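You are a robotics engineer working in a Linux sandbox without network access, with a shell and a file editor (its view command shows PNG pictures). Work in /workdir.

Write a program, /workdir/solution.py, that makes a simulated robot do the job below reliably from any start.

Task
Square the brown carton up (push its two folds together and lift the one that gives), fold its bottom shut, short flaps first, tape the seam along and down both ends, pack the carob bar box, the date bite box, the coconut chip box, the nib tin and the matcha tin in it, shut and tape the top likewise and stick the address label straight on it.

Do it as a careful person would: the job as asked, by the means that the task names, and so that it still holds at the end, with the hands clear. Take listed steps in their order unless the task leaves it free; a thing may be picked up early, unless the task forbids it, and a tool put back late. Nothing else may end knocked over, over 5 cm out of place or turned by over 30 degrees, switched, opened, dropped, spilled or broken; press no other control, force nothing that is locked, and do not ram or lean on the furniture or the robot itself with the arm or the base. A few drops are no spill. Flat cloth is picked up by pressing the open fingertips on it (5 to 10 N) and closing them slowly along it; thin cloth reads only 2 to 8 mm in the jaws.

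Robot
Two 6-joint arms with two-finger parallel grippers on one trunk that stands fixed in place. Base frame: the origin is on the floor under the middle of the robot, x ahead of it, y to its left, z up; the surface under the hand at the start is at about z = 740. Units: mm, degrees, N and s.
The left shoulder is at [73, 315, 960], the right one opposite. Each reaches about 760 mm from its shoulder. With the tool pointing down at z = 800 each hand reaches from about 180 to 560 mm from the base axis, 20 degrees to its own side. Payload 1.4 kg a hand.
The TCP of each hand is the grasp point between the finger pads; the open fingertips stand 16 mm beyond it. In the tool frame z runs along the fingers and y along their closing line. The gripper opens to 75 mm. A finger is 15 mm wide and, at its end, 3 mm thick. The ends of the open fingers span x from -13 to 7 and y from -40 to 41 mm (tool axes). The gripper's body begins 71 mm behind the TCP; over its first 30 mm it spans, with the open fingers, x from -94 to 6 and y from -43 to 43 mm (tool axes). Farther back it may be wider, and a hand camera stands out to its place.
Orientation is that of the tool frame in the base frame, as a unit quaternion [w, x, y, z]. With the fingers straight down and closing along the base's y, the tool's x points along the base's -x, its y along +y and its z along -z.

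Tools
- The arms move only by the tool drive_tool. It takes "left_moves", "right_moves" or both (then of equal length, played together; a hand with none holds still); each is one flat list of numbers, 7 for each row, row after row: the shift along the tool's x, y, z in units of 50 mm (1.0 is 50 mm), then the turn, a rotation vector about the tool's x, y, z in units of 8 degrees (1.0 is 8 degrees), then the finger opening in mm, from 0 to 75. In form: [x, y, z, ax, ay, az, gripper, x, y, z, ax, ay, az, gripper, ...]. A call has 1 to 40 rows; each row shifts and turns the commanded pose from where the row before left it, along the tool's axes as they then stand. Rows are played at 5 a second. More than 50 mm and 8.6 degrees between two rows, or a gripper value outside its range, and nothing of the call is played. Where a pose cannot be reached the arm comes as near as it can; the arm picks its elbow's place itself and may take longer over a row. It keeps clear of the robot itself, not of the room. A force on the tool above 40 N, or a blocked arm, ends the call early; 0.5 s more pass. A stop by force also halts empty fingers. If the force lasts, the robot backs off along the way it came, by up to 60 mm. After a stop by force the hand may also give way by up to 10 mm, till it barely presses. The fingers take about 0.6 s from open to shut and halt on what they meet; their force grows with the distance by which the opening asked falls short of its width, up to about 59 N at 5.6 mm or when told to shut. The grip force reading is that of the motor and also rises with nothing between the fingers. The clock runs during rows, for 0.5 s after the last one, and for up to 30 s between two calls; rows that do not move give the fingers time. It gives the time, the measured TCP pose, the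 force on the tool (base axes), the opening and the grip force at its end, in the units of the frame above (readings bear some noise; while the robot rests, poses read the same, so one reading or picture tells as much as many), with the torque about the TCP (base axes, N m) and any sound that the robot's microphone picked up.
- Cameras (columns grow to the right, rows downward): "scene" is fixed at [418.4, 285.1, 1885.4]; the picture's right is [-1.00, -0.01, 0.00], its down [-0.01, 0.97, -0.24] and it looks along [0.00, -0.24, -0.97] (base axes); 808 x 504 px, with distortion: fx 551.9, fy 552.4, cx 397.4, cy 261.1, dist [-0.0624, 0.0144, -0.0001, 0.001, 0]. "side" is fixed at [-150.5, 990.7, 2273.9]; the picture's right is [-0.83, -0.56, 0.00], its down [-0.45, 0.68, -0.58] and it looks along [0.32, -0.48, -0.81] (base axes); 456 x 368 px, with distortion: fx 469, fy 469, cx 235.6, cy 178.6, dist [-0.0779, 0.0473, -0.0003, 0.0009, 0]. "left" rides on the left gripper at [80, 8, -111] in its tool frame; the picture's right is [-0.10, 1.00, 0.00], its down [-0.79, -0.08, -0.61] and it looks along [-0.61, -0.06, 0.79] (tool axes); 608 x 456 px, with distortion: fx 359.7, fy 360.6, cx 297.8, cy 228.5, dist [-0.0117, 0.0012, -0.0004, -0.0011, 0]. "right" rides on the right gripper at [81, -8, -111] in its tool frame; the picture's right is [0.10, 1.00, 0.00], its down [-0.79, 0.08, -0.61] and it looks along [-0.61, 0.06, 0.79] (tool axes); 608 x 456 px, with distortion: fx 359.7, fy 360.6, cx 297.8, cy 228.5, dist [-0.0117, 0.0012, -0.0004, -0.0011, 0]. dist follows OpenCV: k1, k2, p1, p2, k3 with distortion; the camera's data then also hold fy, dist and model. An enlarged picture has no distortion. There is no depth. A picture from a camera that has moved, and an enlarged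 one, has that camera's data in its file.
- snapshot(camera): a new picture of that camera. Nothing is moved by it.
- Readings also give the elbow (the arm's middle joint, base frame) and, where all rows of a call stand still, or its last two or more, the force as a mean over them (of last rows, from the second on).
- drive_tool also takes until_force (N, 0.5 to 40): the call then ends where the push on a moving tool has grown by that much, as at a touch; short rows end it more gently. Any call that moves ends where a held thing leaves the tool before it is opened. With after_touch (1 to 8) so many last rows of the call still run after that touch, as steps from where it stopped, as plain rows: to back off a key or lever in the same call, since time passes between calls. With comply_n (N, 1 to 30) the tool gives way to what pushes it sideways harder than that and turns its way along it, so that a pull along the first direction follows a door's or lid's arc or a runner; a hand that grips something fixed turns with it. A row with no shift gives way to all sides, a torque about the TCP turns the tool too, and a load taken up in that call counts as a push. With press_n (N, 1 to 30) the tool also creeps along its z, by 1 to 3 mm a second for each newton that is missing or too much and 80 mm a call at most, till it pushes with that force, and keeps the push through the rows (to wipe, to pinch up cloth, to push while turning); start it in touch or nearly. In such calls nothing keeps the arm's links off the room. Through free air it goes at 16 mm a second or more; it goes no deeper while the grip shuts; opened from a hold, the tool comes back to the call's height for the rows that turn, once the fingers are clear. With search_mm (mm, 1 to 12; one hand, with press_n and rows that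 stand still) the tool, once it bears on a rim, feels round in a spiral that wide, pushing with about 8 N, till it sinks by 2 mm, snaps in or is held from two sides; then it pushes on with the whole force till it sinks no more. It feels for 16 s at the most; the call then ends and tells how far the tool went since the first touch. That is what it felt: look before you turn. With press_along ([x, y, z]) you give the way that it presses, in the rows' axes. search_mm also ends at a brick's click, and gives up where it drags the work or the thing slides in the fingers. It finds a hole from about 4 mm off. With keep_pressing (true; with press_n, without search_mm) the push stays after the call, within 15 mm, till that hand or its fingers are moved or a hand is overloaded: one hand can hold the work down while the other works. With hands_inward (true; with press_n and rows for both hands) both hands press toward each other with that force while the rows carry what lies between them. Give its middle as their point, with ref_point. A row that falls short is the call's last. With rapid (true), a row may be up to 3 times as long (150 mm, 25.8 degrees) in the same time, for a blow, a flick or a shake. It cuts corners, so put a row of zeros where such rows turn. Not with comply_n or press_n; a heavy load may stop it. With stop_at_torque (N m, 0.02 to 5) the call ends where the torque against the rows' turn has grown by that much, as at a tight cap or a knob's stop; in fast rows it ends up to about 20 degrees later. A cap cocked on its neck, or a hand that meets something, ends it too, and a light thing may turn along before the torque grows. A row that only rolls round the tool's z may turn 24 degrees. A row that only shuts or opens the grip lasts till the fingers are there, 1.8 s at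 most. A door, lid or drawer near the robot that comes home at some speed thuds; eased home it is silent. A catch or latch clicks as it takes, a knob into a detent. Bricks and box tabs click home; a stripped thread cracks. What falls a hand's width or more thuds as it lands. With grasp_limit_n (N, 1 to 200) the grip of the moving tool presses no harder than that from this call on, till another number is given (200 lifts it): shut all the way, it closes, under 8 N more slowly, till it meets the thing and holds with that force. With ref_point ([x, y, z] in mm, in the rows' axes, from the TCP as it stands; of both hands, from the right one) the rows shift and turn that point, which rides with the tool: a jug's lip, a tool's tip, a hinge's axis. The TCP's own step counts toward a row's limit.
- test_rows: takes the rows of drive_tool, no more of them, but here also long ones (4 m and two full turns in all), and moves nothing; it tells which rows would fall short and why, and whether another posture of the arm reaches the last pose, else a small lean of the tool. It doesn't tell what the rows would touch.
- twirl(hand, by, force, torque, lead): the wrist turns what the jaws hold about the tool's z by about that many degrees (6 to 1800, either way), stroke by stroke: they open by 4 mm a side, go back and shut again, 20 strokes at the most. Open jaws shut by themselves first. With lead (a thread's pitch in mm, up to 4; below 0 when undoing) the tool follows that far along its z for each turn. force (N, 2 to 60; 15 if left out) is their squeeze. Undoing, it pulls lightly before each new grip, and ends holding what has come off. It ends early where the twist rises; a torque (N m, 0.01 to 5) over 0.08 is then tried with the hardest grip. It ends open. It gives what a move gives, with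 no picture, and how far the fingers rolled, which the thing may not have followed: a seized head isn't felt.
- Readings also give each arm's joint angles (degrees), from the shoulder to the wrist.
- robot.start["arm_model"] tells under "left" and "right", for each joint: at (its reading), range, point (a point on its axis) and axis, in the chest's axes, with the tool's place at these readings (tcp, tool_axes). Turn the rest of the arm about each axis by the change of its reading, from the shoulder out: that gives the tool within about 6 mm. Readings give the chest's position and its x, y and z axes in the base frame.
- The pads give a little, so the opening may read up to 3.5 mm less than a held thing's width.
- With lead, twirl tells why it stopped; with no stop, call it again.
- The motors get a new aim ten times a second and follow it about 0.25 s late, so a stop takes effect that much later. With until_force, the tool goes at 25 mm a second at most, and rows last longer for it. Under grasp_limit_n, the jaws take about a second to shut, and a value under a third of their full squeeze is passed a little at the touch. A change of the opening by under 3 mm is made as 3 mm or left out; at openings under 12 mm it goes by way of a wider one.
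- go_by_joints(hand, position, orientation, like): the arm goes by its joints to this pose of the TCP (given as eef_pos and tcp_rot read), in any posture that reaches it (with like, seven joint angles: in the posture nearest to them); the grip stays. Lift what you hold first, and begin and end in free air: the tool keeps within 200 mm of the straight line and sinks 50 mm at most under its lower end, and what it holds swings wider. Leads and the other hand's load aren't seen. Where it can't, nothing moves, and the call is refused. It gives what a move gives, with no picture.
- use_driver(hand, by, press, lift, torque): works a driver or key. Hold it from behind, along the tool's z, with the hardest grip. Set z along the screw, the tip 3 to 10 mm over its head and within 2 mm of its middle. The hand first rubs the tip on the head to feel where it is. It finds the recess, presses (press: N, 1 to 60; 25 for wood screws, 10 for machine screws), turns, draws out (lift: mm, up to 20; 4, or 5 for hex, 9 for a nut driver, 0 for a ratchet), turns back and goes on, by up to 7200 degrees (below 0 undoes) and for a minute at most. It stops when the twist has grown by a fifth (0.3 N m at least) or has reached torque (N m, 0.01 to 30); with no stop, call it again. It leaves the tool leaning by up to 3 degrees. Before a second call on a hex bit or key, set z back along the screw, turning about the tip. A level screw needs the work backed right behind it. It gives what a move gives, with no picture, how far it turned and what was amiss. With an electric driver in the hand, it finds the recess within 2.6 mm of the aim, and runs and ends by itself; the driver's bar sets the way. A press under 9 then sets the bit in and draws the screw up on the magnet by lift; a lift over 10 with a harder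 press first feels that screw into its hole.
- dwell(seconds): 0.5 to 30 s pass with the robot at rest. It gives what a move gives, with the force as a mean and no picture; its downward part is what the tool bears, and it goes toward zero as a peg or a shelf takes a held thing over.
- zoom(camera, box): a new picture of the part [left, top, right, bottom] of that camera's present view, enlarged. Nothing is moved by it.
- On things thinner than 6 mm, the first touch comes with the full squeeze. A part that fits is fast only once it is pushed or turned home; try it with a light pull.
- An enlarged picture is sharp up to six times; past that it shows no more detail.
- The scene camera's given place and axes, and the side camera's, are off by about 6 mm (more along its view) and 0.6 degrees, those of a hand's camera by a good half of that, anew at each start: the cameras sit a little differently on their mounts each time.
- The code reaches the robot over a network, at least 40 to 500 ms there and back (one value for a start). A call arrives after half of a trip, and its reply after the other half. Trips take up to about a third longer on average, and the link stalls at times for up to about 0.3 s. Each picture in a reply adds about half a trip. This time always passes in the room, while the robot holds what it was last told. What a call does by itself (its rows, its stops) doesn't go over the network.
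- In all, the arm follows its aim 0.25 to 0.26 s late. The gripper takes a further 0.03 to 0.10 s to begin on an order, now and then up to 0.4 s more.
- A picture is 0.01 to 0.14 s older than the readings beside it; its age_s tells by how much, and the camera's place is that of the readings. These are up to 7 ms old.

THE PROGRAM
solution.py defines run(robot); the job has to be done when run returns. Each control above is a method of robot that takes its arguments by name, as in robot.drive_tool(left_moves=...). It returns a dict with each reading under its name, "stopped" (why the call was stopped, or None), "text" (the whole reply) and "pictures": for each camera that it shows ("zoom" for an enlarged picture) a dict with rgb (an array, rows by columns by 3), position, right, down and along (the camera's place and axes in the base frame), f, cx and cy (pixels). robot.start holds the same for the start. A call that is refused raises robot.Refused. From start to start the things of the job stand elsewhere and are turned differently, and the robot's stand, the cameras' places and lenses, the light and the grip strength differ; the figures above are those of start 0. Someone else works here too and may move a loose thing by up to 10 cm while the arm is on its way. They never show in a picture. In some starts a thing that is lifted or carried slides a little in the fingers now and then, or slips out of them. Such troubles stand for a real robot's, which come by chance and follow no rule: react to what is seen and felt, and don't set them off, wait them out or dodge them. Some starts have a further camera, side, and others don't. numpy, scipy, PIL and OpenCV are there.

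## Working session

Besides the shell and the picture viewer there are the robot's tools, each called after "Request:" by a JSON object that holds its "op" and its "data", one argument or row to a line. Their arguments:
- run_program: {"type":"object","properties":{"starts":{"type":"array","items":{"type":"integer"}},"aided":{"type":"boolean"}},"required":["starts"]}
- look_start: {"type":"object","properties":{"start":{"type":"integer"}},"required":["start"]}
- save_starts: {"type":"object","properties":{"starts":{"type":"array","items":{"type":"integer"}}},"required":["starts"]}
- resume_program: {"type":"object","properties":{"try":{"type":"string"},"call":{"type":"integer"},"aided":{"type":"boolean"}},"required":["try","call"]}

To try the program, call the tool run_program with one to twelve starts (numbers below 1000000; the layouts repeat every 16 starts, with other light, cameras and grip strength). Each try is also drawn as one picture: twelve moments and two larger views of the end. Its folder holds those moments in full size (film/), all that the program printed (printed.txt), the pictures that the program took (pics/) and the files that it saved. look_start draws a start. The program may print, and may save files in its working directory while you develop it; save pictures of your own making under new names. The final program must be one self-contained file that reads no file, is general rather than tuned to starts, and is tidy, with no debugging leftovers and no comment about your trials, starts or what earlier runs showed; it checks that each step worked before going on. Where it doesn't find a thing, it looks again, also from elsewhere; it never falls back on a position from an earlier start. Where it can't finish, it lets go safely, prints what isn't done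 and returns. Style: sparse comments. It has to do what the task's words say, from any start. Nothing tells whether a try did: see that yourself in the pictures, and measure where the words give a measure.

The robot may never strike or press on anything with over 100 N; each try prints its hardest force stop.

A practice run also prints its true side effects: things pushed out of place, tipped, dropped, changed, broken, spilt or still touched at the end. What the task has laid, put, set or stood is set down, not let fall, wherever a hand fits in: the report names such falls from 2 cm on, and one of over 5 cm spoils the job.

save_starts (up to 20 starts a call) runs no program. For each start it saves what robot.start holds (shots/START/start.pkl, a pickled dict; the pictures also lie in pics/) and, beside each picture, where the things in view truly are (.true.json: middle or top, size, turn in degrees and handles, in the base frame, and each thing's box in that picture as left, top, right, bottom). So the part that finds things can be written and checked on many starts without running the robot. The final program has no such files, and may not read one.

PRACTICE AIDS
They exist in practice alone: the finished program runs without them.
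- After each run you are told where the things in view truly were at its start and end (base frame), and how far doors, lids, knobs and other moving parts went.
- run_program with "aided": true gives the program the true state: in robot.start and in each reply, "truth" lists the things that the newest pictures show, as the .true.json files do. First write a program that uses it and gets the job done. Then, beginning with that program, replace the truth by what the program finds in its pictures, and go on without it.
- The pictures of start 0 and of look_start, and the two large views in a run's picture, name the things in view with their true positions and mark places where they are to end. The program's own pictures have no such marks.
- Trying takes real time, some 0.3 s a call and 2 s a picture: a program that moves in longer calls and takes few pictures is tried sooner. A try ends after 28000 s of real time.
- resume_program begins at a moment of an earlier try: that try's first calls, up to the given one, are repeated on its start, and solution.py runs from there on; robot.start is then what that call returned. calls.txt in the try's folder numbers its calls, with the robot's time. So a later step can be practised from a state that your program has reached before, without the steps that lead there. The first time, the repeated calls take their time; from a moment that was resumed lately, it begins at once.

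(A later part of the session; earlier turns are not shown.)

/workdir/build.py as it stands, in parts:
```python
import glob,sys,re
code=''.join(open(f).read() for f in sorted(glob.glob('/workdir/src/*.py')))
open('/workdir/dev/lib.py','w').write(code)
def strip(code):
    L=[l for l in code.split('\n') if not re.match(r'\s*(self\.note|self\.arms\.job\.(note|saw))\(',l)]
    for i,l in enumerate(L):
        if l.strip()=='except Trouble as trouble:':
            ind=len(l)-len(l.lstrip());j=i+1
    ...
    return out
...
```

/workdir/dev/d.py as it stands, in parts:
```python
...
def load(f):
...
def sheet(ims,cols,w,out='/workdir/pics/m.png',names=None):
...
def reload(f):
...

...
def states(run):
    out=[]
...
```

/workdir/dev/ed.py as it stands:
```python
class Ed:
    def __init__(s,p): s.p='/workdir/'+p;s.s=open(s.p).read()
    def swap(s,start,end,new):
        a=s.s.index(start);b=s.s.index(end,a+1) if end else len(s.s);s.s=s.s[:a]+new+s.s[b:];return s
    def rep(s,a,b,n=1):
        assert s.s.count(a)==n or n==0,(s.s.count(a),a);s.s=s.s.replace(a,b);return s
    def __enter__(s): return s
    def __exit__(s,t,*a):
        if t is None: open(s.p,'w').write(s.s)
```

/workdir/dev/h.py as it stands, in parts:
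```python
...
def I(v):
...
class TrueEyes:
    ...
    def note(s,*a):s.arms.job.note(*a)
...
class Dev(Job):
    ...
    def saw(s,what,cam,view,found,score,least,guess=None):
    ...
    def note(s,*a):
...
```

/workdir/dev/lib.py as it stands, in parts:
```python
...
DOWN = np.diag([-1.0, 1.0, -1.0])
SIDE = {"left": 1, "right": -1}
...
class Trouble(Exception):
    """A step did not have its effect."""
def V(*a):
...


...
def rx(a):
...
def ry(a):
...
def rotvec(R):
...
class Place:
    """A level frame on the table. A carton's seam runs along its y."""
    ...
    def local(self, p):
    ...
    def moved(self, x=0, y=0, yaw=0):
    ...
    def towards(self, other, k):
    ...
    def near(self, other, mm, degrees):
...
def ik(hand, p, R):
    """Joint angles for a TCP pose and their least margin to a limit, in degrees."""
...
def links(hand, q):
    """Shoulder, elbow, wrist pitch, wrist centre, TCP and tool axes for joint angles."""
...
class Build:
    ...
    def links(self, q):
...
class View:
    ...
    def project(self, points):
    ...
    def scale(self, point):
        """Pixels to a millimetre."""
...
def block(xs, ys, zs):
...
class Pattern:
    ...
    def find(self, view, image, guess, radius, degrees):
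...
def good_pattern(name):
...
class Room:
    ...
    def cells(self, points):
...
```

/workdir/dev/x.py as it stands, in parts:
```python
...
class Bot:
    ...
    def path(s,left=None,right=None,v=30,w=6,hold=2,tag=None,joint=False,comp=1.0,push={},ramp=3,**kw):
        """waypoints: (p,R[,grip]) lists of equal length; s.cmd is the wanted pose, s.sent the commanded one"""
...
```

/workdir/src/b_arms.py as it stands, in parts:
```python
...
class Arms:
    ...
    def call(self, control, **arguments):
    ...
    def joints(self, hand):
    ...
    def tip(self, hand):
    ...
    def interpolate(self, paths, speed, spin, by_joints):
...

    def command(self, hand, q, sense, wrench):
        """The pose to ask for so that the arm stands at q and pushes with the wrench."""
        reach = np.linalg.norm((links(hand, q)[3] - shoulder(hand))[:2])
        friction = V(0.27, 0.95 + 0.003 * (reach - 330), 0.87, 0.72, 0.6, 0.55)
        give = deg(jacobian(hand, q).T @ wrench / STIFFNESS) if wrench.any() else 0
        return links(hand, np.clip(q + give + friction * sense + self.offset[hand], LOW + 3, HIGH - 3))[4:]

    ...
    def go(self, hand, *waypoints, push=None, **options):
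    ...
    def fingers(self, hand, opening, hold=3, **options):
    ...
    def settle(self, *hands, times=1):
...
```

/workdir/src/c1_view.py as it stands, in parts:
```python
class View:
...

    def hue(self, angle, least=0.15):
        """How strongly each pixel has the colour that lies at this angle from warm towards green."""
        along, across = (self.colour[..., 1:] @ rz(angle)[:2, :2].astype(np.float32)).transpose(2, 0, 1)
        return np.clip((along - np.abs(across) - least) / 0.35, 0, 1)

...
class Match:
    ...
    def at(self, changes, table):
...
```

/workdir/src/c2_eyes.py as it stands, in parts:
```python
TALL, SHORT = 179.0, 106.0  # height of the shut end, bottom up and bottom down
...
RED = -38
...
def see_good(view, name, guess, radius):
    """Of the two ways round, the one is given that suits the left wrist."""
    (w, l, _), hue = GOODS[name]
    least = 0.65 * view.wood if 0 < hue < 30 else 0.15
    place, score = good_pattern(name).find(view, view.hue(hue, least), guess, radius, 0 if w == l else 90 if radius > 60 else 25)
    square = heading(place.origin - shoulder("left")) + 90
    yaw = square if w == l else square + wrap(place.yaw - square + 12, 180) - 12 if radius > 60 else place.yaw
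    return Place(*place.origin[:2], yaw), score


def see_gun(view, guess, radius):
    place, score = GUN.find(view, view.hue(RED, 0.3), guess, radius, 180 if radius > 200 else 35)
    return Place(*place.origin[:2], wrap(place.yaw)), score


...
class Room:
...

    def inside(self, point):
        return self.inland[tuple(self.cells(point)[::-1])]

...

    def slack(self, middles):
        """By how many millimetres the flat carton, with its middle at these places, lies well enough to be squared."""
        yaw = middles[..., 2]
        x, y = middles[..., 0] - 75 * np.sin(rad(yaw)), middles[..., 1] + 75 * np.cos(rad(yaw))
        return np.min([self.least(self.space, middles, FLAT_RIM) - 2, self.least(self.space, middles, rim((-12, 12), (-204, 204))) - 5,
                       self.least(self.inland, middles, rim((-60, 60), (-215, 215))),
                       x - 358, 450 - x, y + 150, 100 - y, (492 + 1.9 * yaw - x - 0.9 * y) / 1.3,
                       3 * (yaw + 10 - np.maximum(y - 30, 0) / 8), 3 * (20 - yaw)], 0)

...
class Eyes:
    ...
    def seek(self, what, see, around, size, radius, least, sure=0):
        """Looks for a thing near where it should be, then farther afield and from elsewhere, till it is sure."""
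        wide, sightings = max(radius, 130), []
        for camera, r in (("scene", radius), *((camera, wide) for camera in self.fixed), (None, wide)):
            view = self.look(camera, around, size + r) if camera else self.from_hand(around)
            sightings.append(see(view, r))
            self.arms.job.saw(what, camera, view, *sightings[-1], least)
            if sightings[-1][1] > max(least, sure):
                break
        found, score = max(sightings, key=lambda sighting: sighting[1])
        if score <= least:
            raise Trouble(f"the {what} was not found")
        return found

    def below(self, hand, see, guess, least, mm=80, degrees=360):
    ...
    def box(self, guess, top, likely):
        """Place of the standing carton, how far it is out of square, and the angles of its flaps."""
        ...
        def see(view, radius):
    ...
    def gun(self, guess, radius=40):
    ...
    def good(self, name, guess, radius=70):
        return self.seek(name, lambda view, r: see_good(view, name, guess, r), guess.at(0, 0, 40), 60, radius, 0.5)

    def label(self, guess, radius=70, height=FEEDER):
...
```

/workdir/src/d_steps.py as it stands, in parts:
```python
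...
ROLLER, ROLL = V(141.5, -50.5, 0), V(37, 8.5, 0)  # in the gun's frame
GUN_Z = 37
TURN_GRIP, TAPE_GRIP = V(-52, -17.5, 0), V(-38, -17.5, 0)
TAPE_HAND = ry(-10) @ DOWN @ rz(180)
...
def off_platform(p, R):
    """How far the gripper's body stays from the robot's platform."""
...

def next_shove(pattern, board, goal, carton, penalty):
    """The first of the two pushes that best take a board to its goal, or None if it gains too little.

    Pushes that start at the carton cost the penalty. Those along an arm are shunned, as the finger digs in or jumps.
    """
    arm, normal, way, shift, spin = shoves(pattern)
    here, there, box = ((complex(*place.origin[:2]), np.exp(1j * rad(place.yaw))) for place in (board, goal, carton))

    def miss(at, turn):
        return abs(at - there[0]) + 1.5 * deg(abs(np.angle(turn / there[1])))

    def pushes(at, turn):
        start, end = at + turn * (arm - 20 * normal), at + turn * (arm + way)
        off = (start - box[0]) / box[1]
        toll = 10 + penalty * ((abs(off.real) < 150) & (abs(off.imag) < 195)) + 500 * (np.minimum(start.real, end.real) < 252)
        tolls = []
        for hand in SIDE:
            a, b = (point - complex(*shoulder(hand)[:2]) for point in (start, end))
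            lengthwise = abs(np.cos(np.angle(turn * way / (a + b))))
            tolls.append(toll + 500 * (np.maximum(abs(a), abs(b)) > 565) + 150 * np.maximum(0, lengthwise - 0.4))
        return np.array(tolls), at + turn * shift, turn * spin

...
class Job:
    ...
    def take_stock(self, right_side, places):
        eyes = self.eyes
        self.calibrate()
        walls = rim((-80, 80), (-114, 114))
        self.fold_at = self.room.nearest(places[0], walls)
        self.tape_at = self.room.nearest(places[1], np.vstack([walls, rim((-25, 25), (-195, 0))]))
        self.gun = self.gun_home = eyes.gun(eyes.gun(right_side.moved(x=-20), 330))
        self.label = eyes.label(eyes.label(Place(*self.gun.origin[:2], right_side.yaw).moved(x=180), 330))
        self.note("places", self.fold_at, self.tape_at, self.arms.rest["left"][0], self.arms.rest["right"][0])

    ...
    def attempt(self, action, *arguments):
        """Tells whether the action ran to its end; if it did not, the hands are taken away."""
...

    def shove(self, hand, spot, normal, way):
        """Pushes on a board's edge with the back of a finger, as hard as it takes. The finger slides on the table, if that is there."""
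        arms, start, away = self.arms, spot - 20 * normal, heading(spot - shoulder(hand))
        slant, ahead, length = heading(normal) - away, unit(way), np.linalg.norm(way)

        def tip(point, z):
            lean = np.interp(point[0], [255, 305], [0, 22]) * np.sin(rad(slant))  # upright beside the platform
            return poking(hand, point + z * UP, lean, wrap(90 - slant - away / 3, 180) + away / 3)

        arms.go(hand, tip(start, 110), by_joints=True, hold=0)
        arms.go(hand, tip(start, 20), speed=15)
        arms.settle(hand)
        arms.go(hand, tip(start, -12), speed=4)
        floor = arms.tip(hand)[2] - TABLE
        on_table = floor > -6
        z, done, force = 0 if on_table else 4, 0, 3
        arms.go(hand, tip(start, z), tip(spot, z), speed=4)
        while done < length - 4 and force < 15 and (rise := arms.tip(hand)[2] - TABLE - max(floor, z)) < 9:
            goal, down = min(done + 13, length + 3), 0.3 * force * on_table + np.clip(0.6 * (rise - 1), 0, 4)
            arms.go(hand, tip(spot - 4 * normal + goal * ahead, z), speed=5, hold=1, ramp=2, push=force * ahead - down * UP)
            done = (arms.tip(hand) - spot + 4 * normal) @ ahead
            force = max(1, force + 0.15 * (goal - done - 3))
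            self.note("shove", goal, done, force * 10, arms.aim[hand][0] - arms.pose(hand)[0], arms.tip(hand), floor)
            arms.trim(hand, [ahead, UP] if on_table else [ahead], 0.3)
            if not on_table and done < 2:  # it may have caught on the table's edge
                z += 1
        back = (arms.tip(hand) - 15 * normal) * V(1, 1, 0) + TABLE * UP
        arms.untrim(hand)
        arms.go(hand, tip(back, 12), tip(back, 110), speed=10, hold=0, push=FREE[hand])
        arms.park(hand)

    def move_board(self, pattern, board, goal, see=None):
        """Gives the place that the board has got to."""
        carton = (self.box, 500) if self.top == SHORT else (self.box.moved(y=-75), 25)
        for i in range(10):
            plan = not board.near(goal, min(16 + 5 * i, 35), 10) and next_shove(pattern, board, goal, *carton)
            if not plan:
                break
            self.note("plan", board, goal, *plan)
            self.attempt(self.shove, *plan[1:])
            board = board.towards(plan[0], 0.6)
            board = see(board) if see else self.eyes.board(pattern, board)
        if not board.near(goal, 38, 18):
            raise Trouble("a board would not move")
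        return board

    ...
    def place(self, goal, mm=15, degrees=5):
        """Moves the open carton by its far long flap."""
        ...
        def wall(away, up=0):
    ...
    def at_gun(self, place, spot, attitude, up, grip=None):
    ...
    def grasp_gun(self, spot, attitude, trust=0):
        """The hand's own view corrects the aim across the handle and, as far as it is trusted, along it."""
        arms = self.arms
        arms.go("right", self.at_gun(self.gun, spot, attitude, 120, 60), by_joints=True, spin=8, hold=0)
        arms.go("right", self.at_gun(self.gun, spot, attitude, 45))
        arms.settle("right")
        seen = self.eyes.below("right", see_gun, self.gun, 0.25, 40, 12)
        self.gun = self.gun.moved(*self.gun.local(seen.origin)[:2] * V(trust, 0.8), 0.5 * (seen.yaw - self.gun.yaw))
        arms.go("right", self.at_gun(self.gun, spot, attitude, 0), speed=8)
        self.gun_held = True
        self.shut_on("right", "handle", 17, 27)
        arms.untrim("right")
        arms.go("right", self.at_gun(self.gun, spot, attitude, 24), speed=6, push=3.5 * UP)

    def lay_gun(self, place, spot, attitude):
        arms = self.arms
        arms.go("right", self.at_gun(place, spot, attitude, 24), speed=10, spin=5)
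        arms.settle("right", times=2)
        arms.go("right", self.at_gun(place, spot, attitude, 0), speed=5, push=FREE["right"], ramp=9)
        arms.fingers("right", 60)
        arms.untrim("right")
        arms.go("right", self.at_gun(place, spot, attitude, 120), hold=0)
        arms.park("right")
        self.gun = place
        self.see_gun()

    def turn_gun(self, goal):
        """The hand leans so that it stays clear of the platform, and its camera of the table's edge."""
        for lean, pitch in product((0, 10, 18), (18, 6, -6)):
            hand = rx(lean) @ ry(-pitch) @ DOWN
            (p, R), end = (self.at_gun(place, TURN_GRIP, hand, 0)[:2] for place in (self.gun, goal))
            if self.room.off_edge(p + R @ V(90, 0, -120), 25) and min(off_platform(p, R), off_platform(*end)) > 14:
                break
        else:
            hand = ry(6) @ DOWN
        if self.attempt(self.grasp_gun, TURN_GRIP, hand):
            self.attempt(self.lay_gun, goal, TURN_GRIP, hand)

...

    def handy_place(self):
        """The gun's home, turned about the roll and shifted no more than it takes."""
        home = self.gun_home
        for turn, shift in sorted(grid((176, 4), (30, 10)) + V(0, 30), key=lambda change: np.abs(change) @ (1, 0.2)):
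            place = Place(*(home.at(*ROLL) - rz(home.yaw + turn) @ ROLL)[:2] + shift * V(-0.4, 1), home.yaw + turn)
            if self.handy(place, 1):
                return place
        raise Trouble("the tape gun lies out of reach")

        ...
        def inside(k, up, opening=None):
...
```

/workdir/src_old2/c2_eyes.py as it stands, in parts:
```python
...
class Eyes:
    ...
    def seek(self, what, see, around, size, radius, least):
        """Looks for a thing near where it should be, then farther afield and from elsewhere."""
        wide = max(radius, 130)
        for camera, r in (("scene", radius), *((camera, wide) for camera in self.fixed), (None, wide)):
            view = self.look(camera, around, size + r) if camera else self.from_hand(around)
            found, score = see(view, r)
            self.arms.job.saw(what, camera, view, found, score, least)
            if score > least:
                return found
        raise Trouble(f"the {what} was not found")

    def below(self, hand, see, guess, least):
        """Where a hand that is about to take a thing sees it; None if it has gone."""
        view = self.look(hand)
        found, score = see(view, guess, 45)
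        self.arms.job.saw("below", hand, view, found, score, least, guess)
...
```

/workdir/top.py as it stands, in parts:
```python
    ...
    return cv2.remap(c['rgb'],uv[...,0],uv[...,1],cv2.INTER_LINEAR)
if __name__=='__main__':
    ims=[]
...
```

Request:
{"op": "resume_program", "data": {
  "try": "167_start78",
  "call": 421,
  "aided": true
}}

```text
start 78: the program ran to its end; ended at 834 s after 15 calls; force stops 0; side effects: goods board was pushed out of place; picture: runs/169_start78/film.png
truly, at the start (base frame, mm): brown carton middle [274.0, -226.0, 742.0], turned -114.0 degrees; carob bar box middle [350.0, 38.0, 764.0], turned -134.0 degrees; brown carton inside top [233.0, -208.0, 818.0], turned -114.0 degrees; date bite box middle [408.0, -18.0, 766.0], turned -134.0 degrees; coconut chip box middle [461.0, -70.0, 766.0], turned -134.0 degrees; nib tin middle [544.0, -88.0, 767.0], turned -134.0 degrees; matcha tin middle [482.0, -153.0, 767.0], turned -134.0 degrees; address label middle [230.0, -723.0, 815.0], turned -146.0 degrees; brown carton back top flap middle [294.0, -399.0, 751.0], turned to 0.0 degrees (shut 90.0, open 0.0); carton leaflet middle [476.0, -540.0, 873.0], turned -141.0 degrees; brown carton back wall middle [213.0, -363.0, 751.0], turned to 178.0 degrees (shut 90.0, open 0.0); brown carton front top flap middle [355.0, -262.0, 742.0], turned to 0.0 degrees (shut 90.0, open 0.0); brown carton left top flap middle [366.0, -228.0, 748.0], turned to 0.0 degrees (shut 90.0, open 0.0); brown carton back bottom flap middle [132.0, -327.0, 751.0], turned to 0.0 degrees (shut 90.0, open 0.0); brown carton left wall middle [288.0, -194.0, 748.0], turned to 2.0 degrees (shut 90.0, open 0.0); brown carton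 front bottom flap middle [193.0, -190.0, 742.0], turned to 0.0 degrees (shut 90.0, open 0.0)
truly, at the end (base frame, mm): carob bar box middle [285.0, 130.0, 764.0], turned -99.0 degrees; brown carton inside top [410.0, -110.0, 915.0], turned -36.0 degrees; date bite box middle [364.0, 117.0, 766.0], turned -99.0 degrees; coconut chip box middle [437.0, 105.0, 766.0], turned -99.0 degrees; nib tin middle [516.0, 138.0, 767.0], turned -99.0 degrees; matcha tin middle [501.0, 49.0, 767.0], turned -99.0 degrees; address label middle [230.0, -723.0, 815.0], turned -146.0 degrees; red tape gun middle [-105.0, -685.0, 771.0], turned -27.0 degrees; tape gun board middle [-26.0, -586.0, 744.0], turned -117.0 degrees; label feeder middle [244.0, -744.0, 777.0], turned -146.0 degrees; snack board middle [393.0, 112.0, 744.0], turned -99.0 degrees
truly, parts that move: brown carton back top flap turns from 90 (shut) to 0 (open) degrees: 0 at the start, -2.5 to 1.7 on the way, 1.5 at the end; brown carton back wall turns from 90 (shut) to 0 (open) degrees: 178 at the start, 45 to 178 on the way, 92.4 at the end; brown carton front top flap turns from 90 (shut) to 0 (open) degrees: 0 at the start, -2 to 5.5 on the way, 0.4 at the end; brown carton left top flap turns from 90 (shut) to 0 (open) degrees: 0 at the start, -0.4 to 3 on the way, 1.4 at the end; brown carton back bottom flap turns from 90 (shut) to 0 (open) degrees: 0 at the start, -30.9 to 90.3 on the way, 52.7 at the end; brown carton left wall turns from 90 (shut) to 0 (open) degrees: 2 at the start, 2 to 135 on the way, 87.6 at the end; brown carton front bottom flap turns from 90 (shut) to 0 (open) degrees: 0 at the start, -10.7 to 83.6 on the way, 41.1 at the end; brown carton left bottom flap turns from 90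 (shut) to 0 (open) degrees: 0 at the start, 0 to 105.1 on the way, 88.4 at the end
resumed at 422 err 1.8
a [('-105,-685,771', -27.0, 3)] -90,-601,937 0.0
b [('-105,-685,771', -27.0, 3)] -90,-600,937 0.0
c [('-105,-685,771', -27.0, 3)] -91,-600,937 30.1
d [('-105,-685,771', -27.0, 3)] -95,-592,1002 30.1
```

```bash
cd /workdir; awk '/== stick_label/{f=1} f' runs/167_start110/log.txt | grep -v "hardest" | awk '{if($2=="shove"){printf "%s/%s ",$4,$5; last=$7" fl"$8}else{if(last)print " end",last; last=""; print substr($0,1,130)}}'; cd dev; python - <<'E'
from d import *
ims=[]
for f in ('../runs/167_start72/saw_0010_box.pkl','../runs/167_start107/saw_0156_box.pkl'):
    v,r=reload(f);ims+=[v.rgb,np.dstack([(255*v.hue(20,0.65*v.wood)).astype(np.uint8)]*3)];print(v.wood)
sheet(ims,2,520)
for run in ('../runs/167_start91','../runs/167_start75'):
    S=states(run);j=pickle.loads(S[-1][1])[0]
    room=pickle.load(open('/workdir/rooms/%s.pkl'%j['tag'],'rb'))[0]
    tray=j['tray_home'];ys=np.arange(600,1100,25);xs=np.arange(-100,350,10)
    P=tray.origin+block(xs,-ys,[0])@tray.axes.T
    print(I(100*room.beyond[tuple(room.cells(P).T[::-1])].reshape(len(xs),-1).mean(0)))
E
```

```text
== stick_label done #863 t1764
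#872 !! reach right 0 247,-378,961 -52,17,111,88,45,-35
#877 saw shut carton scene 322,-255,59 0 0.83
#877 plan 366,116,-12 414,-41,-44 356,31,-33 left 414,203,740 0,-1,0 23,-103,0
24/10 30/16 44/10 53/12 62/13 71/15 78/19 88/19 99/17 105/17  end 442,105,747 fl-11
#896 saw grey board scene 363,117,-12 0.77 err -4,-2,0
#896 plan 363,117,-12 414,-41,-44 348,50,-38 left 442,197,740 0,-1,0 22,-103,0
26/10 35/11 48/10 59/10 68/10 80/10 88/13 96/17 103/19  end 467,101,747 fl-12
#914 saw grey board scene 363,114,-14 0.79 err -4,-2,1
#914 plan 363,114,-14 414,-41,-44 350,30,-35 left 416,199,740 0,-1,0 17,-104,0
26/10 34/13 45/11 55/13 65/13 72/16 79/21 89/20 96/25 109/20  end 440,96,747 fl-11
#933 saw grey board scene 363,112,-15 0.80 err -3,-2,0
#933 plan 363,112,-15 414,-41,-44 347,55,-37 left 445,188,740 0,-1,0 14,-89,0
26/10 33/14 42/16 53/15 62/17 73/15 83/15 88/17  end 465,106,747 fl-12
#950 saw grey board scene 362,111,-16 0.81 err -5,-1,1
#950 plan 362,111,-16 414,-41,-44 345,54,-38 left 446,185,740 0,-1,0 12,-89,0
28/10 35/14 46/12 55/13 65/14 73/17 84/15 88/18  end 462,102,747 fl-12
#967 saw grey board scene 363,107,-18 0.82 err -4,-2,0
#967 plan 363,107,-18 414,-41,-44 347,35,-36 left 420,188,740 0,-1,0 10,-89,0
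25/10 32/16 44/13 53/14 57/22 70/19 79/19 90/18  end 437,103,747 fl-11
#984 saw grey board scene 362,106,-18 0.83 err -4,-2,0
#984 plan 362,106,-18 414,-41,-44 346,35,-36 left 420,187,740 0,-1,0 9,-90,0
26/10 33/14 43/14 52/17 60/19 67/23 76/25 88/21  end 435,104,747 fl-12
#1001 saw grey board scene 363,105,-18 0.83 err -4,-3,0
#1001 plan 363,105,-18 414,-41,-44 346,34,-36 left 421,186,740 0,-1,0 9,-90,0
26/10 34/14 45/11 54/13 62/16 69/22 80/19 90/18  end 436,101,747 fl-12
#1018 saw grey board scene 363,104,-19 0.83 err -4,-1,0
#1018 plan 363,104,-19 414,-41,-44 346,33,-37 left 422,185,740 0,-1,0 8,-90,0
25/10 35/11 43/14 52/14 59/19 69/18 81/16 91/15  end 436,99,747 fl-11
#1035 saw grey board scene 363,104,-19 0.83 err -4,-1,0
#1035 plan 363,104,-19 414,-41,-44 346,57,-38 left 450,174,740 0,-1,0 7,-75,0
26/10 32/17 43/15 52/16 60/19 71/18 75/19  end 464,104,747 fl-11
#1051 saw grey board scene 363,101,-20 0.84 err -4,-2,0
#1051 FAILED END a board would not move ['tray_back', 'move_board']
0.63452107
0.5238938
0,18,2,0,0,0,0,0,0,0,0,0,0,0,0,0,0,0,0,0
0,0,0,0,0,0,0,0,0,0,0,13,22,24,29,33,40,47,51,58
```

View /workdir/pics/m.png

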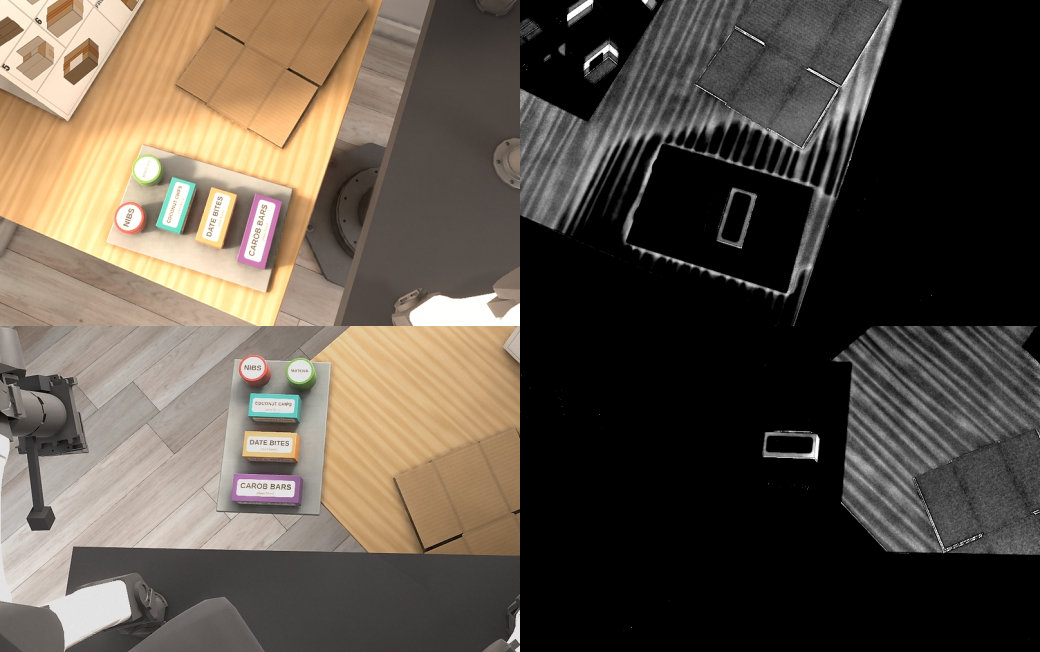

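```bash
cd /workdir; awk '/== stick_label/{f=1} f' runs/167_start110/log.txt | grep shove | head -4; for s in 110 75 94; do echo $s; grep "plan\|shove" runs/167_start$s/log.txt | awk '$2=="plan"{h=$6;n=0;p=$3" "$5;c=$1} $2=="shove"&&n++==0{print c,h,p,"tip",$7,"fl",$8}'; done; cat > dev/g1.py <<'E'
from d import *
import random,multiprocessing as mp
fs=[f for f in sorted(glob.glob('../runs/1[2-6]*/saw_*_box.pkl')+glob.glob('../runs/1[2-6]*/saw_*_tin.pkl'))]
def mask(v,name,span):
    hue=GOODS[name][1];least=0.65*v.wood if 0<hue<30 else 0.15
    along,across=(v.colour[...,1:]@rz(hue)[:2,:2].astype(np.float32)).transpose(2,0,1)
    return np.clip((along-np.abs(across)-least)/span,0,1)
def one(f):
    cv2.setNumThreads(1)
    r=pickle.load(open(f,'rb'));name=r['what']
    if r['cam']!='scene' or name not in r['truth'] or int(f.split('_')[-2])>20: return
    v,r=reload(f);t=r['truth'][name];T=Place(*(t['centre']+r['off'])[:2],t['yaw']+90)
    if v.scale(T.origin)>1.3: return
    w,l,h=GOODS[name][0];out=[]
    for span in (0.35,0.15):
        m=mask(v,name,span);p,s=good_pattern(name).find(v,m,T.moved(40,20,10),200,0 if w==l else 90)
        cv2.fillConvexPoly(m,cv2.convexHull(v.project(T.origin+block((-w/2-6,w/2+6),(-l/2-6,l/2+6),(8,8+h))@T.axes.T).astype(np.int32)),0)
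        out+=[s,np.linalg.norm(p.origin-T.origin),good_pattern(name).find(v,m,T,200,0 if w==l else 90)[1]]
    return f,name,out
if __name__=='__main__':
    seen={};[seen.setdefault((f.split('start')[1]),f) for f in fs if int(f.split('_')[-2])<=20]
    R=[r for r in mp.Pool(2).map(one,list(seen.values())) if r]
    for name in GOODS:
        A=np.array([r[2] for r in R if r[1]==name])
        print(name,len(A))
        for k in (0,3): print('  score',np.round(np.sort(A[:,k])[[0,1,2,len(A)//2]]*100),'err',np.sort(A[:,k+1])[[len(A)//2,-2,-1]],'false',np.round(np.sort(A[:,k+2])[[len(A)//2,-3,-2,-1]]*100))
E
cd dev; time timeout 550 python g1.py
```

```text
#883 shove 13 24 10 0,11,-6 418,182,750 -11
#884 shove 37 30 16 3,-6,-2 419,176,746 -11
#885 shove 43 44 10 1,1,-3 423,163,747 -11
#886 shove 57 53 12 1,-4,-2 426,154,746 -11
110
#75 right 414,-41,-44 351,24,-29 tip 535,-122,741 fl 0
#104 left 365,22,-34 377,101,-13 tip 387,-106,744 fl 3
#133 right 373,88,-9 364,116,-12 tip 383,-6,739 fl -3
#877 left 366,116,-12 356,31,-33 tip 418,182,750 fl -11
#896 left 363,117,-12 348,50,-38 tip 446,175,749 fl -12
#914 left 363,114,-14 350,30,-35 tip 419,177,750 fl -11
#933 left 363,112,-15 347,55,-37 tip 447,166,749 fl -12
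#950 left 362,111,-16 345,54,-38 tip 449,162,749 fl -12
#967 left 363,107,-18 347,35,-36 tip 423,167,750 fl -11
#984 left 362,106,-18 346,35,-36 tip 423,165,749 fl -12
#1001 left 363,105,-18 346,34,-36 tip 423,164,749 fl -12
#1018 left 363,104,-19 346,33,-37 tip 426,163,749 fl -11
#1035 left 363,104,-19 346,57,-38 tip 451,151,750 fl -11
75
#80 right 430,-36,-45 399,47,-29 tip 511,-160,740 fl 0
#110 right 408,24,-37 365,102,-21 tip 506,-83,741 fl 0
#142 left 363,84,-23 411,153,-12 tip 336,-3,745 fl 3
#1011 left 401,150,-11 378,58,-27 tip 453,228,746 fl -12
#1030 left 379,64,-22 372,22,-27 tip 417,149,744 fl 3
#1045 left 371,31,-24 368,24,-28 tip 493,81,744 fl 4
#1057 left 371,28,-25 368,23,-28 tip 520,62,744 fl 4
#1069 right 370,22,-27 432,-34,-44 tip 279,159,747 fl -12
94
#77 right 437,-35,-44 374,31,-29 tip 558,-120,741 fl -1
#107 left 386,31,-34 398,110,-13 tip 409,-98,743 fl 2
#833 left 388,100,-9 363,48,-30 tip 496,170,746 fl -11
#850 right 377,52,-25 444,-15,-37 tip 280,181,744 fl -12
#866 right 411,30,-33 457,-15,-44 tip 327,158,745 fl -12
#880 right 421,25,-35 451,-12,-44 tip 352,172,745 fl -11
#892 right 429,20,-37 451,-8,-44 tip 364,169,744 fl -12
#903 left 439,13,-39 429,-29,-44 tip 479,96,744 fl -12
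carob bar box 28
  score [70. 70. 70. 78.] err [3.9 5.7 7.5] false [17. 20. 22. 22.]
  score [74. 75. 75. 83.] err [3.9 5.7 7.5] false [17. 20. 22. 22.]
date bite box 31
  score [32. 32. 41. 67.] err [3.6 5.  6.9] false [16. 23. 23. 26.]
  score [52. 52. 55. 72.] err [3.6 4.9 6.9] false [30. 41. 43. 46.]
coconut chip box 27
  score [56. 57. 58. 66.] err [3.4 5.5 5.7] false [ 5. 21. 21. 22.]
  score [61. 61. 62. 71.] err [3.4 5.5 5.7] false [ 5. 21. 21. 22.]
nib tin 27
  score [68. 69. 70. 78.] err [4.1 5.5 5.8] false [ 5. 15. 16. 17.]
  score [73. 77. 78. 84.] err [4.1 5.7 5.8] false [11. 19. 23. 24.]
matcha tin 26
  score [61. 64. 67. 77.] err [3.3 4.4 4.9] false [ 2. 12. 12. 15.]
  score [73. 75. 77. 83.] err [3.3 4.6 4.9] false [ 4. 12. 12. 15.]
real	1m32.601s
user	2m58.001s
sys	0m1.309s
```

```bash
cd /workdir; python - <<'E'
import sys;sys.path.insert(0,'dev')
from ed import Ed
with Ed('src/c1_view.py') as e:
    e.rep('def hue(self, angle, least=0.15):','def hue(self, angle, least, span):')
    e.rep('- least) / 0.35, 0, 1)','- least) / span, 0, 1)')
with Ed('src/c2_eyes.py') as e:
    e.rep('view.hue(hue, least), guess','view.hue(hue, least, 0.25), guess')
    e.rep('view.hue(RED, 0.3)','view.hue(RED, 0.3, 0.35)')
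    e.rep('''            sightings.append(see(view, r))
            self.arms.job.saw(what, camera, view, *sightings[-1], least)
            if sightings[-1][1] > max(least, sure):
                break
        found, score = max(sightings, key=lambda sighting: sighting[1])
        if score <= least:
            raise Trouble(f"the {what} was not found")
        return found
''','''            found, score = see(view, r)
            self.arms.job.saw(what, camera, view, found, score, least)
            if score > least:
                sightings.append((found, score - 0.15 * (camera == "side")))
                if score > sure:
                    break
        if not sightings:
            raise Trouble(f"the {what} was not found")
        return max(sightings, key=lambda sighting: sighting[1])[0]
''')
    e.rep('guess.at(0, 0, 40), 60, radius, 0.5)','guess.at(0, 0, 40), 60, radius, 0.36, 0.52)')
    e.swap('''    def inside(self, point):''','''    def slack(self, middles):''','''    def inside(self, points):
        return self.inland[tuple(self.cells(points).T[::-1])].T

    def right_edge(self, place):
        """Where the table is seen to end to the right of a place; a wall may stand there."""
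        for y in range(-70, -600, -3):
            line = place.origin + block(range(-100, 350, 10), [y], [0]) @ place.axes.T
            if self.beyond[tuple(self.cells(line).T[::-1])].mean() > 0.14:
                break
        return place.moved(y=y)

''')
with Ed('src/b_arms.py') as e:
    e.rep('''    def command(self, hand, q, sense, wrench):''','''    def meets_robot(self, hand, path):
        """Asks the robot whether it would be in its own way."""
        rows, (p0, R0) = [], self.sent[hand]
        for step in self.interpolate({hand: path}, 60, 15, True):
            p, R = links(hand, self.build[hand].joints(*step[hand][:2]))[4:]
            rows += np.r_[(p - p0) @ R0 / 50, rotvec(R0.T @ R) / 8, step[hand][2]].tolist()
            p0, R0 = p, R
        return "would meet" in self.call("test_rows", **{hand + "_moves": rows})["text"]

    def command(self, hand, q, sense, wrench):''')
with Ed('src/d_steps.py') as e:
    e.rep('GUN_Z = 37\n','GUN_Z, GUN_OPENING = 37, 50\n')
    e.rep('def next_shove(pattern, board, goal, carton, penalty):','def next_shove(pattern, board, goal, room, carton, penalty):')
    e.rep('''    Pushes that start at the carton cost the penalty. Those along an arm are shunned, as the finger digs in or jumps.
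''','''    Pushes that start at the carton cost the penalty. Those along an arm are shunned, as the finger digs in or jumps.
    The board's middle has to stay well on the table.
''')
    e.rep('''        tolls = []
        for hand in SIDE:
            a, b = (point''','''        middle, tolls = at + turn * shift, []
        toll = toll + 1000 * (room.inside(np.stack([middle.real, middle.imag], -1)) < min(33, room.inside(board.origin)))
        for hand in SIDE:
            a, b = (point''')
    e.rep('return np.array(tolls), at + turn * shift, turn * spin','return np.array(tolls), middle, turn * spin')
    e.rep('''        self.label = eyes.label(eyes.label(Place(*self.gun.origin[:2], right_side.yaw).moved(x=180), 330))
''','''        right_side = Place(*self.gun.origin[:2], right_side.yaw)
        self.wall = self.room.right_edge(right_side)
        self.label = eyes.label(eyes.label(right_side.moved(x=180), 330))
''')
    e.rep('self.note("places", self.fold_at,','self.note("places", self.wall, self.fold_at,')
    e.rep('def shove(self, hand, spot, normal, way):','def shove(self, hand, spot, normal, way, level):')
    e.rep('''        z, done, force = 0 if on_table else 4, 0, 3
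        arms.go(hand, tip(start, z), tip(spot, z), speed=4)
''','''        z, done, force = (0, 0, 3) if on_table else (level, -7, 1)
        arms.go(hand, tip(start, z), tip(spot + 1.6 * done * normal, z), speed=4)
        arms.settle(hand, times=0 if on_table else 2)
''')
    e.rep('if not on_table and done < 2:  # it may have caught','if not on_table and force > 4:  # it may have caught')
    e.swap('''        carton = (self.box, 500) if self.top == SHORT''','''        if not board.near(goal, 38, 18):''','''        carton, misses = (self.box, 500) if self.top == SHORT else (self.box.moved(y=-75), 25), 0
        for i in range(12):
            there = board.near(goal, min(16 + 5 * i, 35), min(9 + 2 * i, 15))
            plan = not there and next_shove(pattern, board, goal, self.room, *carton)
            if not plan:
                break
            self.note("plan", board, goal, *plan)
            self.attempt(self.shove, *plan[1:], 4 - 2 * (misses % 3))
            before, board = board, board.towards(plan[0], 0.6)
            board = see(board) if see else self.eyes.board(pattern, board)
            misses += board.near(before, 10, 4)
''')
    e.rep('self.at_gun(self.gun, spot, attitude, 120, 60), by_joints','self.at_gun(self.gun, spot, attitude, 120, GUN_OPENING), by_joints')
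    e.rep('arms.fingers("right", 60)','arms.fingers("right", GUN_OPENING)')
    e.swap('''    def turn_gun(self, goal):''','''    def handy_place(self):''','''    def has_room(self, place, spot, attitude, spare):
        """Tells whether the arm stays clear of the robot and of the table's edge as it grips a gun that lies there."""
        p, R, _ = self.at_gun(place, spot, attitude, 0)
        points = (*links("right", ik("right", p, R)[0])[2:4], p + R @ V(90, 0, -120))
        if min(self.wall.local(V(*points))[:, 1] - (78, 78, 25)) < 22 * spare or off_platform(p, R) < 14 + 16 * spare:
            return False
        nearer = Place(*place.origin[:2] + V(0, 5 + 10 * spare), place.yaw)
        return not self.arms.meets_robot("right", [self.at_gun(nearer, spot, attitude, up, GUN_OPENING) for up in (120, 45, 0)])

    def turn_gun(self, goal):
        hands = (rx(lean) @ ry(-pitch) @ DOWN for lean, pitch in product((0, 10, -10, 18, -18, 25, -25), (18, 6, -6, -16)))
        hand = next((hand for hand in hands if all(self.has_room(place, TURN_GRIP, hand, 0) for place in (self.gun, goal))), None)
        if hand is None:
            raise Trouble("the tape gun lies out of reach")
        self.note("hand", rotvec(hand @ DOWN))
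        if self.attempt(self.grasp_gun, TURN_GRIP, hand):
            self.attempt(self.lay_gun, goal, TURN_GRIP, hand)

    def handy(self, place, spare):
        """Tells whether the hand can take a gun that lies there the way that taping needs."""
        roll = ik("right", *self.at_gun(place, TAPE_GRIP, TAPE_HAND, 0)[:2])[0][5]
        return 0 < roll < 113 - 6 * spare and self.has_room(place, TAPE_GRIP, TAPE_HAND, spare)

''')
E
python build.py </dev/null; grep -n "def inside" -B2 -A14 src/c2_eyes.py | head -40; grep -n "def move_board" -A20 src/d_steps.py; grep -n "off_edge" src/*; cd dev; python - <<'E'
from d import *
class A:
    def meets_robot(s,*a): return False
for run in sorted(glob.glob('../runs/16[27]*')):
    S=states(run);d=pickle.loads(S[-1][1])[0]
    room=pickle.load(open('/workdir/rooms/%s.pkl'%d['tag'],'rb'))[0]
    if room is None or not d.get('gun_home'): continue
    j=Job.__new__(Job);j.__dict__.update(d);j.room=room;j.arms=A()
    tray=d.get('tray_home') or d['tray'];j.wall=room.right_edge(Place(*j.gun_home.origin[:2],tray.yaw))
    try: g=j.handy_place()
    except Trouble: g=None
    def first(pl):
        return next(((l,p) for l,p in product((0, 10, -10, 18, -18, 25, -25), (18, 6, -6, -16)) if all(j.has_room(x,TURN_GRIP,rx(l)@ry(-p)@DOWN,0) for x in pl)),None)
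    print(run[-8:],int(run.split('start')[1])%16,'home',j.gun_home,'wall',I(j.wall.local(j.gun_home.origin)[1]),'goal',g,first([j.gun_home,g or j.gun_home]),*([j.gun,first([j.gun]),first([j.gun,g])] if run.endswith('78') else []))
E
```

```text
314-        return chart[cells[..., 1], cells[..., 0]].min(-1)
315-
316:    def inside(self, points):
317-        return self.inland[tuple(self.cells(points).T[::-1])].T
318-
319-    def right_edge(self, place):
320-        """Where the table is seen to end to the right of a place; a wall may stand there."""
321-        for y in range(-70, -600, -3):
322-            line = place.origin + block(range(-100, 350, 10), [y], [0]) @ place.axes.T
323-            if self.beyond[tuple(self.cells(line).T[::-1])].mean() > 0.14:
324-                break
325-        return place.moved(y=y)
326-
327-    def slack(self, middles):
328-        """By how many millimetres the flat carton, with its middle at these places, lies well enough to be squared."""
329-        yaw = middles[..., 2]
330-        x, y = middles[..., 0] - 75 * np.sin(rad(yaw)), middles[..., 1] + 75 * np.cos(rad(yaw))
256:    def move_board(self, pattern, board, goal, see=None):
257-        """Gives the place that the board has got to."""
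258-        carton, misses = (self.box, 500) if self.top == SHORT else (self.box.moved(y=-75), 25), 0
259-        for i in range(12):
260-            there = board.near(goal, min(16 + 5 * i, 35), min(9 + 2 * i, 15))
261-            plan = not there and next_shove(pattern, board, goal, self.room, *carton)
262-            if not plan:
263-                break
264-            self.note("plan", board, goal, *plan)
265-            self.attempt(self.shove, *plan[1:], 4 - 2 * (misses % 3))
266-            before, board = board, board.towards(plan[0], 0.6)
267-            board = see(board) if see else self.eyes.board(pattern, board)
268-            misses += board.near(before, 10, 4)
269-        if not board.near(goal, 38, 18):
270-            raise Trouble("a board would not move")
271-        return board
272-
273-    def move_gun_board(self, goal):
274-        self.board = self.move_board(GUN_BOARD, self.board, goal)
275-        self.gun = self.eyes.gun(self.board.moved(yaw=10))
276-
_start48 0 home 446,-368,-5 wall 238 goal 465,-396,47 (0, 18)
_start49 1 home 404,-332,14 wall 253 goal 421,-348,50 (0, 18)
_start50 2 home 511,-322,-12 wall 184 goal 514,-297,60 (0, 18)
_start51 3 home 524,-310,12 wall 190 goal 534,-291,64 (0, 18)
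_start53 5 home 374,-356,5 wall 238 goal 388,-375,41 (0, 18)
_start54 6 home 391,-340,7 wall 193 goal 398,-331,51 (0, 18)
_start55 7 home 456,-438,-7 wall 211 goal 470,-463,37 (0, 18)
_start56 8 home 498,-412,30 wall 598 goal 506,-419,46 (0, 18)
_start57 9 home 453,-455,22 wall 187 goal 457,-453,38 (0, 18)
_start58 10 home 346,-382,10 wall 253 goal 357,-396,38 (0, 18)
_start61 13 home 467,-450,-4 wall 190 goal 474,-455,40 (0, 18)
_start63 15 home 454,-342,7 wall 352 goal 472,-363,51 (0, 18)
start110 14 home -43,-593,-17 wall 205 goal -43,-593,-17 (0, 18)
_start66 2 home 515,-343,-13 wall 187 goal 517,-319,59 (0, 18)
_start68 4 home 472,-491,-1 wall 163 goal 466,-463,39 (0, 18)
_start75 11 home -10,-503,-34 wall 238 goal -12,-516,-14 (0, -16)
_start76 12 home 381,-507,8 wall 178 goal 386,-516,24 (0, 18)
_start78 14 home -34,-578,-19 wall 220 goal -34,-578,-19 (0, 18) -110,-668,-31 (0, 6) (0, 6)
_start91 11 home -5,-510,-47 wall 598 goal -11,-527,-19 (0, -6)
_start94 14 home -20,-585,-18 wall 202 goal -20,-585,-18 (0, 18)
```

```bash
cd /workdir; python - <<'E'
import sys;sys.path.insert(0,'dev')
from ed import Ed
with Ed('src/d_steps.py') as e:
    e.swap('''        hands = (rx(lean) @ ry(-pitch) @ DOWN for lean''','''        if self.attempt(self.grasp_gun, TURN_GRIP, hand):''','''        for spare, lean, pitch in product((0.6, 0), (0, 10, -10, 18, -18, 25, -25), (18, 6, -6, -16)):
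            hand = rx(lean) @ ry(-pitch) @ DOWN
            if all(self.has_room(place, TURN_GRIP, hand, spare) for place in (self.gun, goal)):
                break
        else:
            raise Trouble("the tape gun lies out of reach")
        self.note("hand", spare * 10, lean, pitch, goal)
''')
E
python build.py <<'E'
def run(robot):
    j=Dev(robot);j.quiet='all'
    j.wall=j.room.right_edge(Place(*j.gun_home.origin[:2],j.tray_home.yaw))
    if robot.start['time_s']<900: j.do('take_gun','leave_seam')
    else: j.do(*STEPS[4:])
E
```

```text
(no output)
```

Request:
{"op": "resume_program", "data": {
  "try": "167_start78",
  "call": 427,
  "aided": true
}}

```text
start 78: the program ran to its end; ended at 1110 s after 125 calls; force stops 0; side effects: goods board was pushed out of place; picture: runs/170_start78/film.png
truly, at the start (base frame, mm): brown carton middle [274.0, -226.0, 742.0], turned -114.0 degrees; carob bar box middle [350.0, 38.0, 764.0], turned -134.0 degrees; brown carton inside top [233.0, -208.0, 818.0], turned -114.0 degrees; date bite box middle [408.0, -18.0, 766.0], turned -134.0 degrees; coconut chip box middle [461.0, -70.0, 766.0], turned -134.0 degrees; nib tin middle [544.0, -88.0, 767.0], turned -134.0 degrees; matcha tin middle [482.0, -153.0, 767.0], turned -134.0 degrees; address label middle [230.0, -723.0, 815.0], turned -146.0 degrees; brown carton back top flap middle [294.0, -399.0, 751.0], turned to 0.0 degrees (shut 90.0, open 0.0); carton leaflet middle [476.0, -540.0, 873.0], turned -141.0 degrees; brown carton back wall middle [213.0, -363.0, 751.0], turned to 178.0 degrees (shut 90.0, open 0.0); brown carton front top flap middle [355.0, -262.0, 742.0], turned to 0.0 degrees (shut 90.0, open 0.0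); brown carton left top flap middle [366.0, -228.0, 748.0], turned to 0.0 degrees (shut 90.0, open 0.0); brown carton back bottom flap middle [132.0, -327.0, 751.0], turned to 0.0 degrees (shut 90.0, open 0.0); brown carton left wall middle [288.0, -194.0, 748.0], turned to 2.0 degrees (shut 90.0, open 0.0); brown carton front bottom flap middle [193.0, -190.0, 742.0], turned to 0.0 degrees (shut 90.0, open 0.0)
truly, at the end (base frame, mm): brown carton middle [366.0, -170.0, 866.0], turned -36.0 degrees; carob bar box middle [285.0, 130.0, 764.0], turned -99.0 degrees; brown carton inside top [410.0, -110.0, 915.0], turned -36.0 degrees; date bite box middle [364.0, 117.0, 766.0], turned -99.0 degrees; coconut chip box middle [437.0, 105.0, 766.0], turned -99.0 degrees; nib tin middle [516.0, 138.0, 767.0], turned -99.0 degrees; matcha tin middle [501.0, 49.0, 767.0], turned -99.0 degrees; address label middle [230.0, -723.0, 815.0], turned -146.0 degrees; carton leaflet middle [476.0, -540.0, 873.0], turned -141.0 degrees; brown carton front bottom flap middle [379.0, -153.0, 947.0], turned to 41.1 degrees (shut 90.0, open 0.0); brown carton right bottom flap middle [473.0, -154.0, 918.0], turned to 88.7 degrees (shut 90.0, open 0.0); brown carton front top flap middle [369.0, -166.0, 778.0], turned to 0.4 degrees (shut 90.0, open 0.0); brown carton right wall middle [504.0, -176.0, 870.0], turned to 87.6 degrees (shut 90.0, open 0.0); brown carton left bottom flap middle [352.0, -69.0, 918.0], turned to 88.4 degrees (shut 90.0, open 0.0); brown carton back bottom flap middle [442.0, -77.0, 946.0], turned to 52.7 degrees (shut 90.0, open 0.0); label feeder middle [244.0, -744.0, 777.0], turned -146.0 degrees
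truly, parts that move: brown carton back top flap turns from 90 (shut) to 0 (open) degrees: 0 at the start, 0 to 0 on the way, 0 at the end; brown carton back wall turns from 90 (shut) to 0 (open) degrees: 178 at the start, 178 to 178 on the way, 178 at the end; brown carton front top flap turns from 90 (shut) to 0 (open) degrees: 0 at the start, 0 to 0.4 on the way, 0.4 at the end; brown carton left top flap turns from 90 (shut) to 0 (open) degrees: 0 at the start, 0 to 0 on the way, 0 at the end; brown carton back bottom flap turns from 90 (shut) to 0 (open) degrees: 0 at the start, 0 to 52.7 on the way, 52.7 at the end; brown carton left wall turns from 90 (shut) to 0 (open) degrees: 2 at the start, 2 to 87.6 on the way, 87.6 at the end; brown carton front bottom flap turns from 90 (shut) to 0 (open) degrees: 0 at the start, 0 to 41.1 on the way, 41.1 at the end; brown carton right bottom flap turns from 90 (shut) to 0 (open) degrees: 88.7 at the start, 88.7 to 88.7 on the way, 88.7 at the end
resumed at 430 err 0.5
#555 FAILED END the tape gun could not be picked up ['take_gun']
```

Request:
{"op": "resume_program", "data": {
  "try": "167_start91",
  "call": 464,
  "aided": true
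}}

```text
start 91: the program ran to its end; ended at 951 s after 45 calls; force stops 0; side effects: goods board was pushed out of place; picture: runs/171_start91/film.png
truly, at the start (base frame, mm): brown carton middle [265.0, -236.0, 742.0], turned -156.0 degrees; carob bar box middle [357.0, 47.0, 764.0], turned -134.0 degrees; brown carton inside top [247.0, -195.0, 818.0], turned -156.0 degrees; date bite box middle [414.0, -9.0, 766.0], turned -134.0 degrees; coconut chip box middle [468.0, -62.0, 766.0], turned -134.0 degrees; nib tin middle [551.0, -80.0, 767.0], turned -134.0 degrees; matcha tin middle [488.0, -144.0, 767.0], turned -134.0 degrees; address label middle [206.0, -633.0, 815.0], turned -132.0 degrees; brown carton back top flap middle [164.0, -378.0, 751.0], turned to 0.0 degrees (shut 90.0, open 0.0); brown carton front top flap middle [301.0, -317.0, 742.0], turned to 0.0 degrees (shut 90.0, open 0.0); brown carton left top flap middle [331.0, -300.0, 748.0], turned to 0.0 degrees (shut 90.0, open 0.0); brown carton back wall middle [128.0, -297.0, 751.0], turned to 178.0 degrees (shut 90.0, open 0.0); brown carton left wall middle [297.0, -222.0, 748.0], turned to 2.0 degrees (shut 90.0, open 0.0); carton leaflet middle [492.0, -499.0, 873.0], turned -137.0 degrees; label feeder middle [225.0, -650.0, 777.0], turned -132.0 degrees; brown carton back bottom flap middle [92.0, -215.0, 751.0], turned to 0.0 degrees (shut 90.0, open 0.0)
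truly, at the end (base frame, mm): brown carton middle [387.0, -128.0, 866.0], turned -37.0 degrees; carob bar box middle [315.0, 173.0, 764.0], turned -102.0 degrees; brown carton inside top [431.0, -69.0, 915.0], turned -37.0 degrees; date bite box middle [393.0, 156.0, 766.0], turned -102.0 degrees; coconut chip box middle [466.0, 140.0, 766.0], turned -102.0 degrees; nib tin middle [546.0, 168.0, 767.0], turned -103.0 degrees; matcha tin middle [525.0, 82.0, 767.0], turned -101.0 degrees; address label middle [206.0, -633.0, 815.0], turned -132.0 degrees; red tape gun middle [-7.0, -503.0, 777.0], turned -33.0 degrees; tape gun board middle [-2.0, -499.0, 744.0], turned -133.0 degrees; label feeder middle [225.0, -650.0, 777.0], turned -132.0 degrees; carton leaflet middle [492.0, -499.0, 873.0], turned -137.0 degrees; brown carton front bottom flap middle [400.0, -110.0, 946.0], turned to 44.1 degrees (shut 90.0, open 0.0); snack board middle [422.0, 150.0, 744.0], turned -102.0 degrees; brown carton front top flap middle [390.0, -124.0, 778.0], turned to 0.3 degrees (shut 90.0, open 0.0); brown carton left bottom flap middle [374.0, -28.0, 918.0], turned to 88.5 degrees (shut 90.0, open 0.0)
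truly, parts that move: brown carton back top flap turns from 90 (shut) to 0 (open) degrees: 0 at the start, 0 to 0 on the way, 0 at the end; brown carton front top flap turns from 90 (shut) to 0 (open) degrees: 0 at the start, 0 to 0.3 on the way, 0.3 at the end; brown carton left top flap turns from 90 (shut) to 0 (open) degrees: 0 at the start, 0 to 0 on the way, 0 at the end; brown carton back wall turns from 90 (shut) to 0 (open) degrees: 178 at the start, 178 to 178 on the way, 178 at the end; brown carton left wall turns from 90 (shut) to 0 (open) degrees: 2 at the start, 2 to 2 on the way, 2 at the end; brown carton back bottom flap turns from 90 (shut) to 0 (open) degrees: 0 at the start, 0 to 0 on the way, 0 at the end; brown carton front bottom flap turns from 90 (shut) to 0 (open) degrees: 44.1 at the start, 44.1 to 44.1 on the way, 44.1 at the end; brown carton left bottom flap turns from 90 (shut) to 0 (open) degrees: 88.5 at the start, 88.5 to 88.5 on the way, 88.5 at the end
resumed at 464 err 1.3
#509 FAILED END the tape gun lies out of reach ['tape', 'take_gun', 'turn_gun']
```

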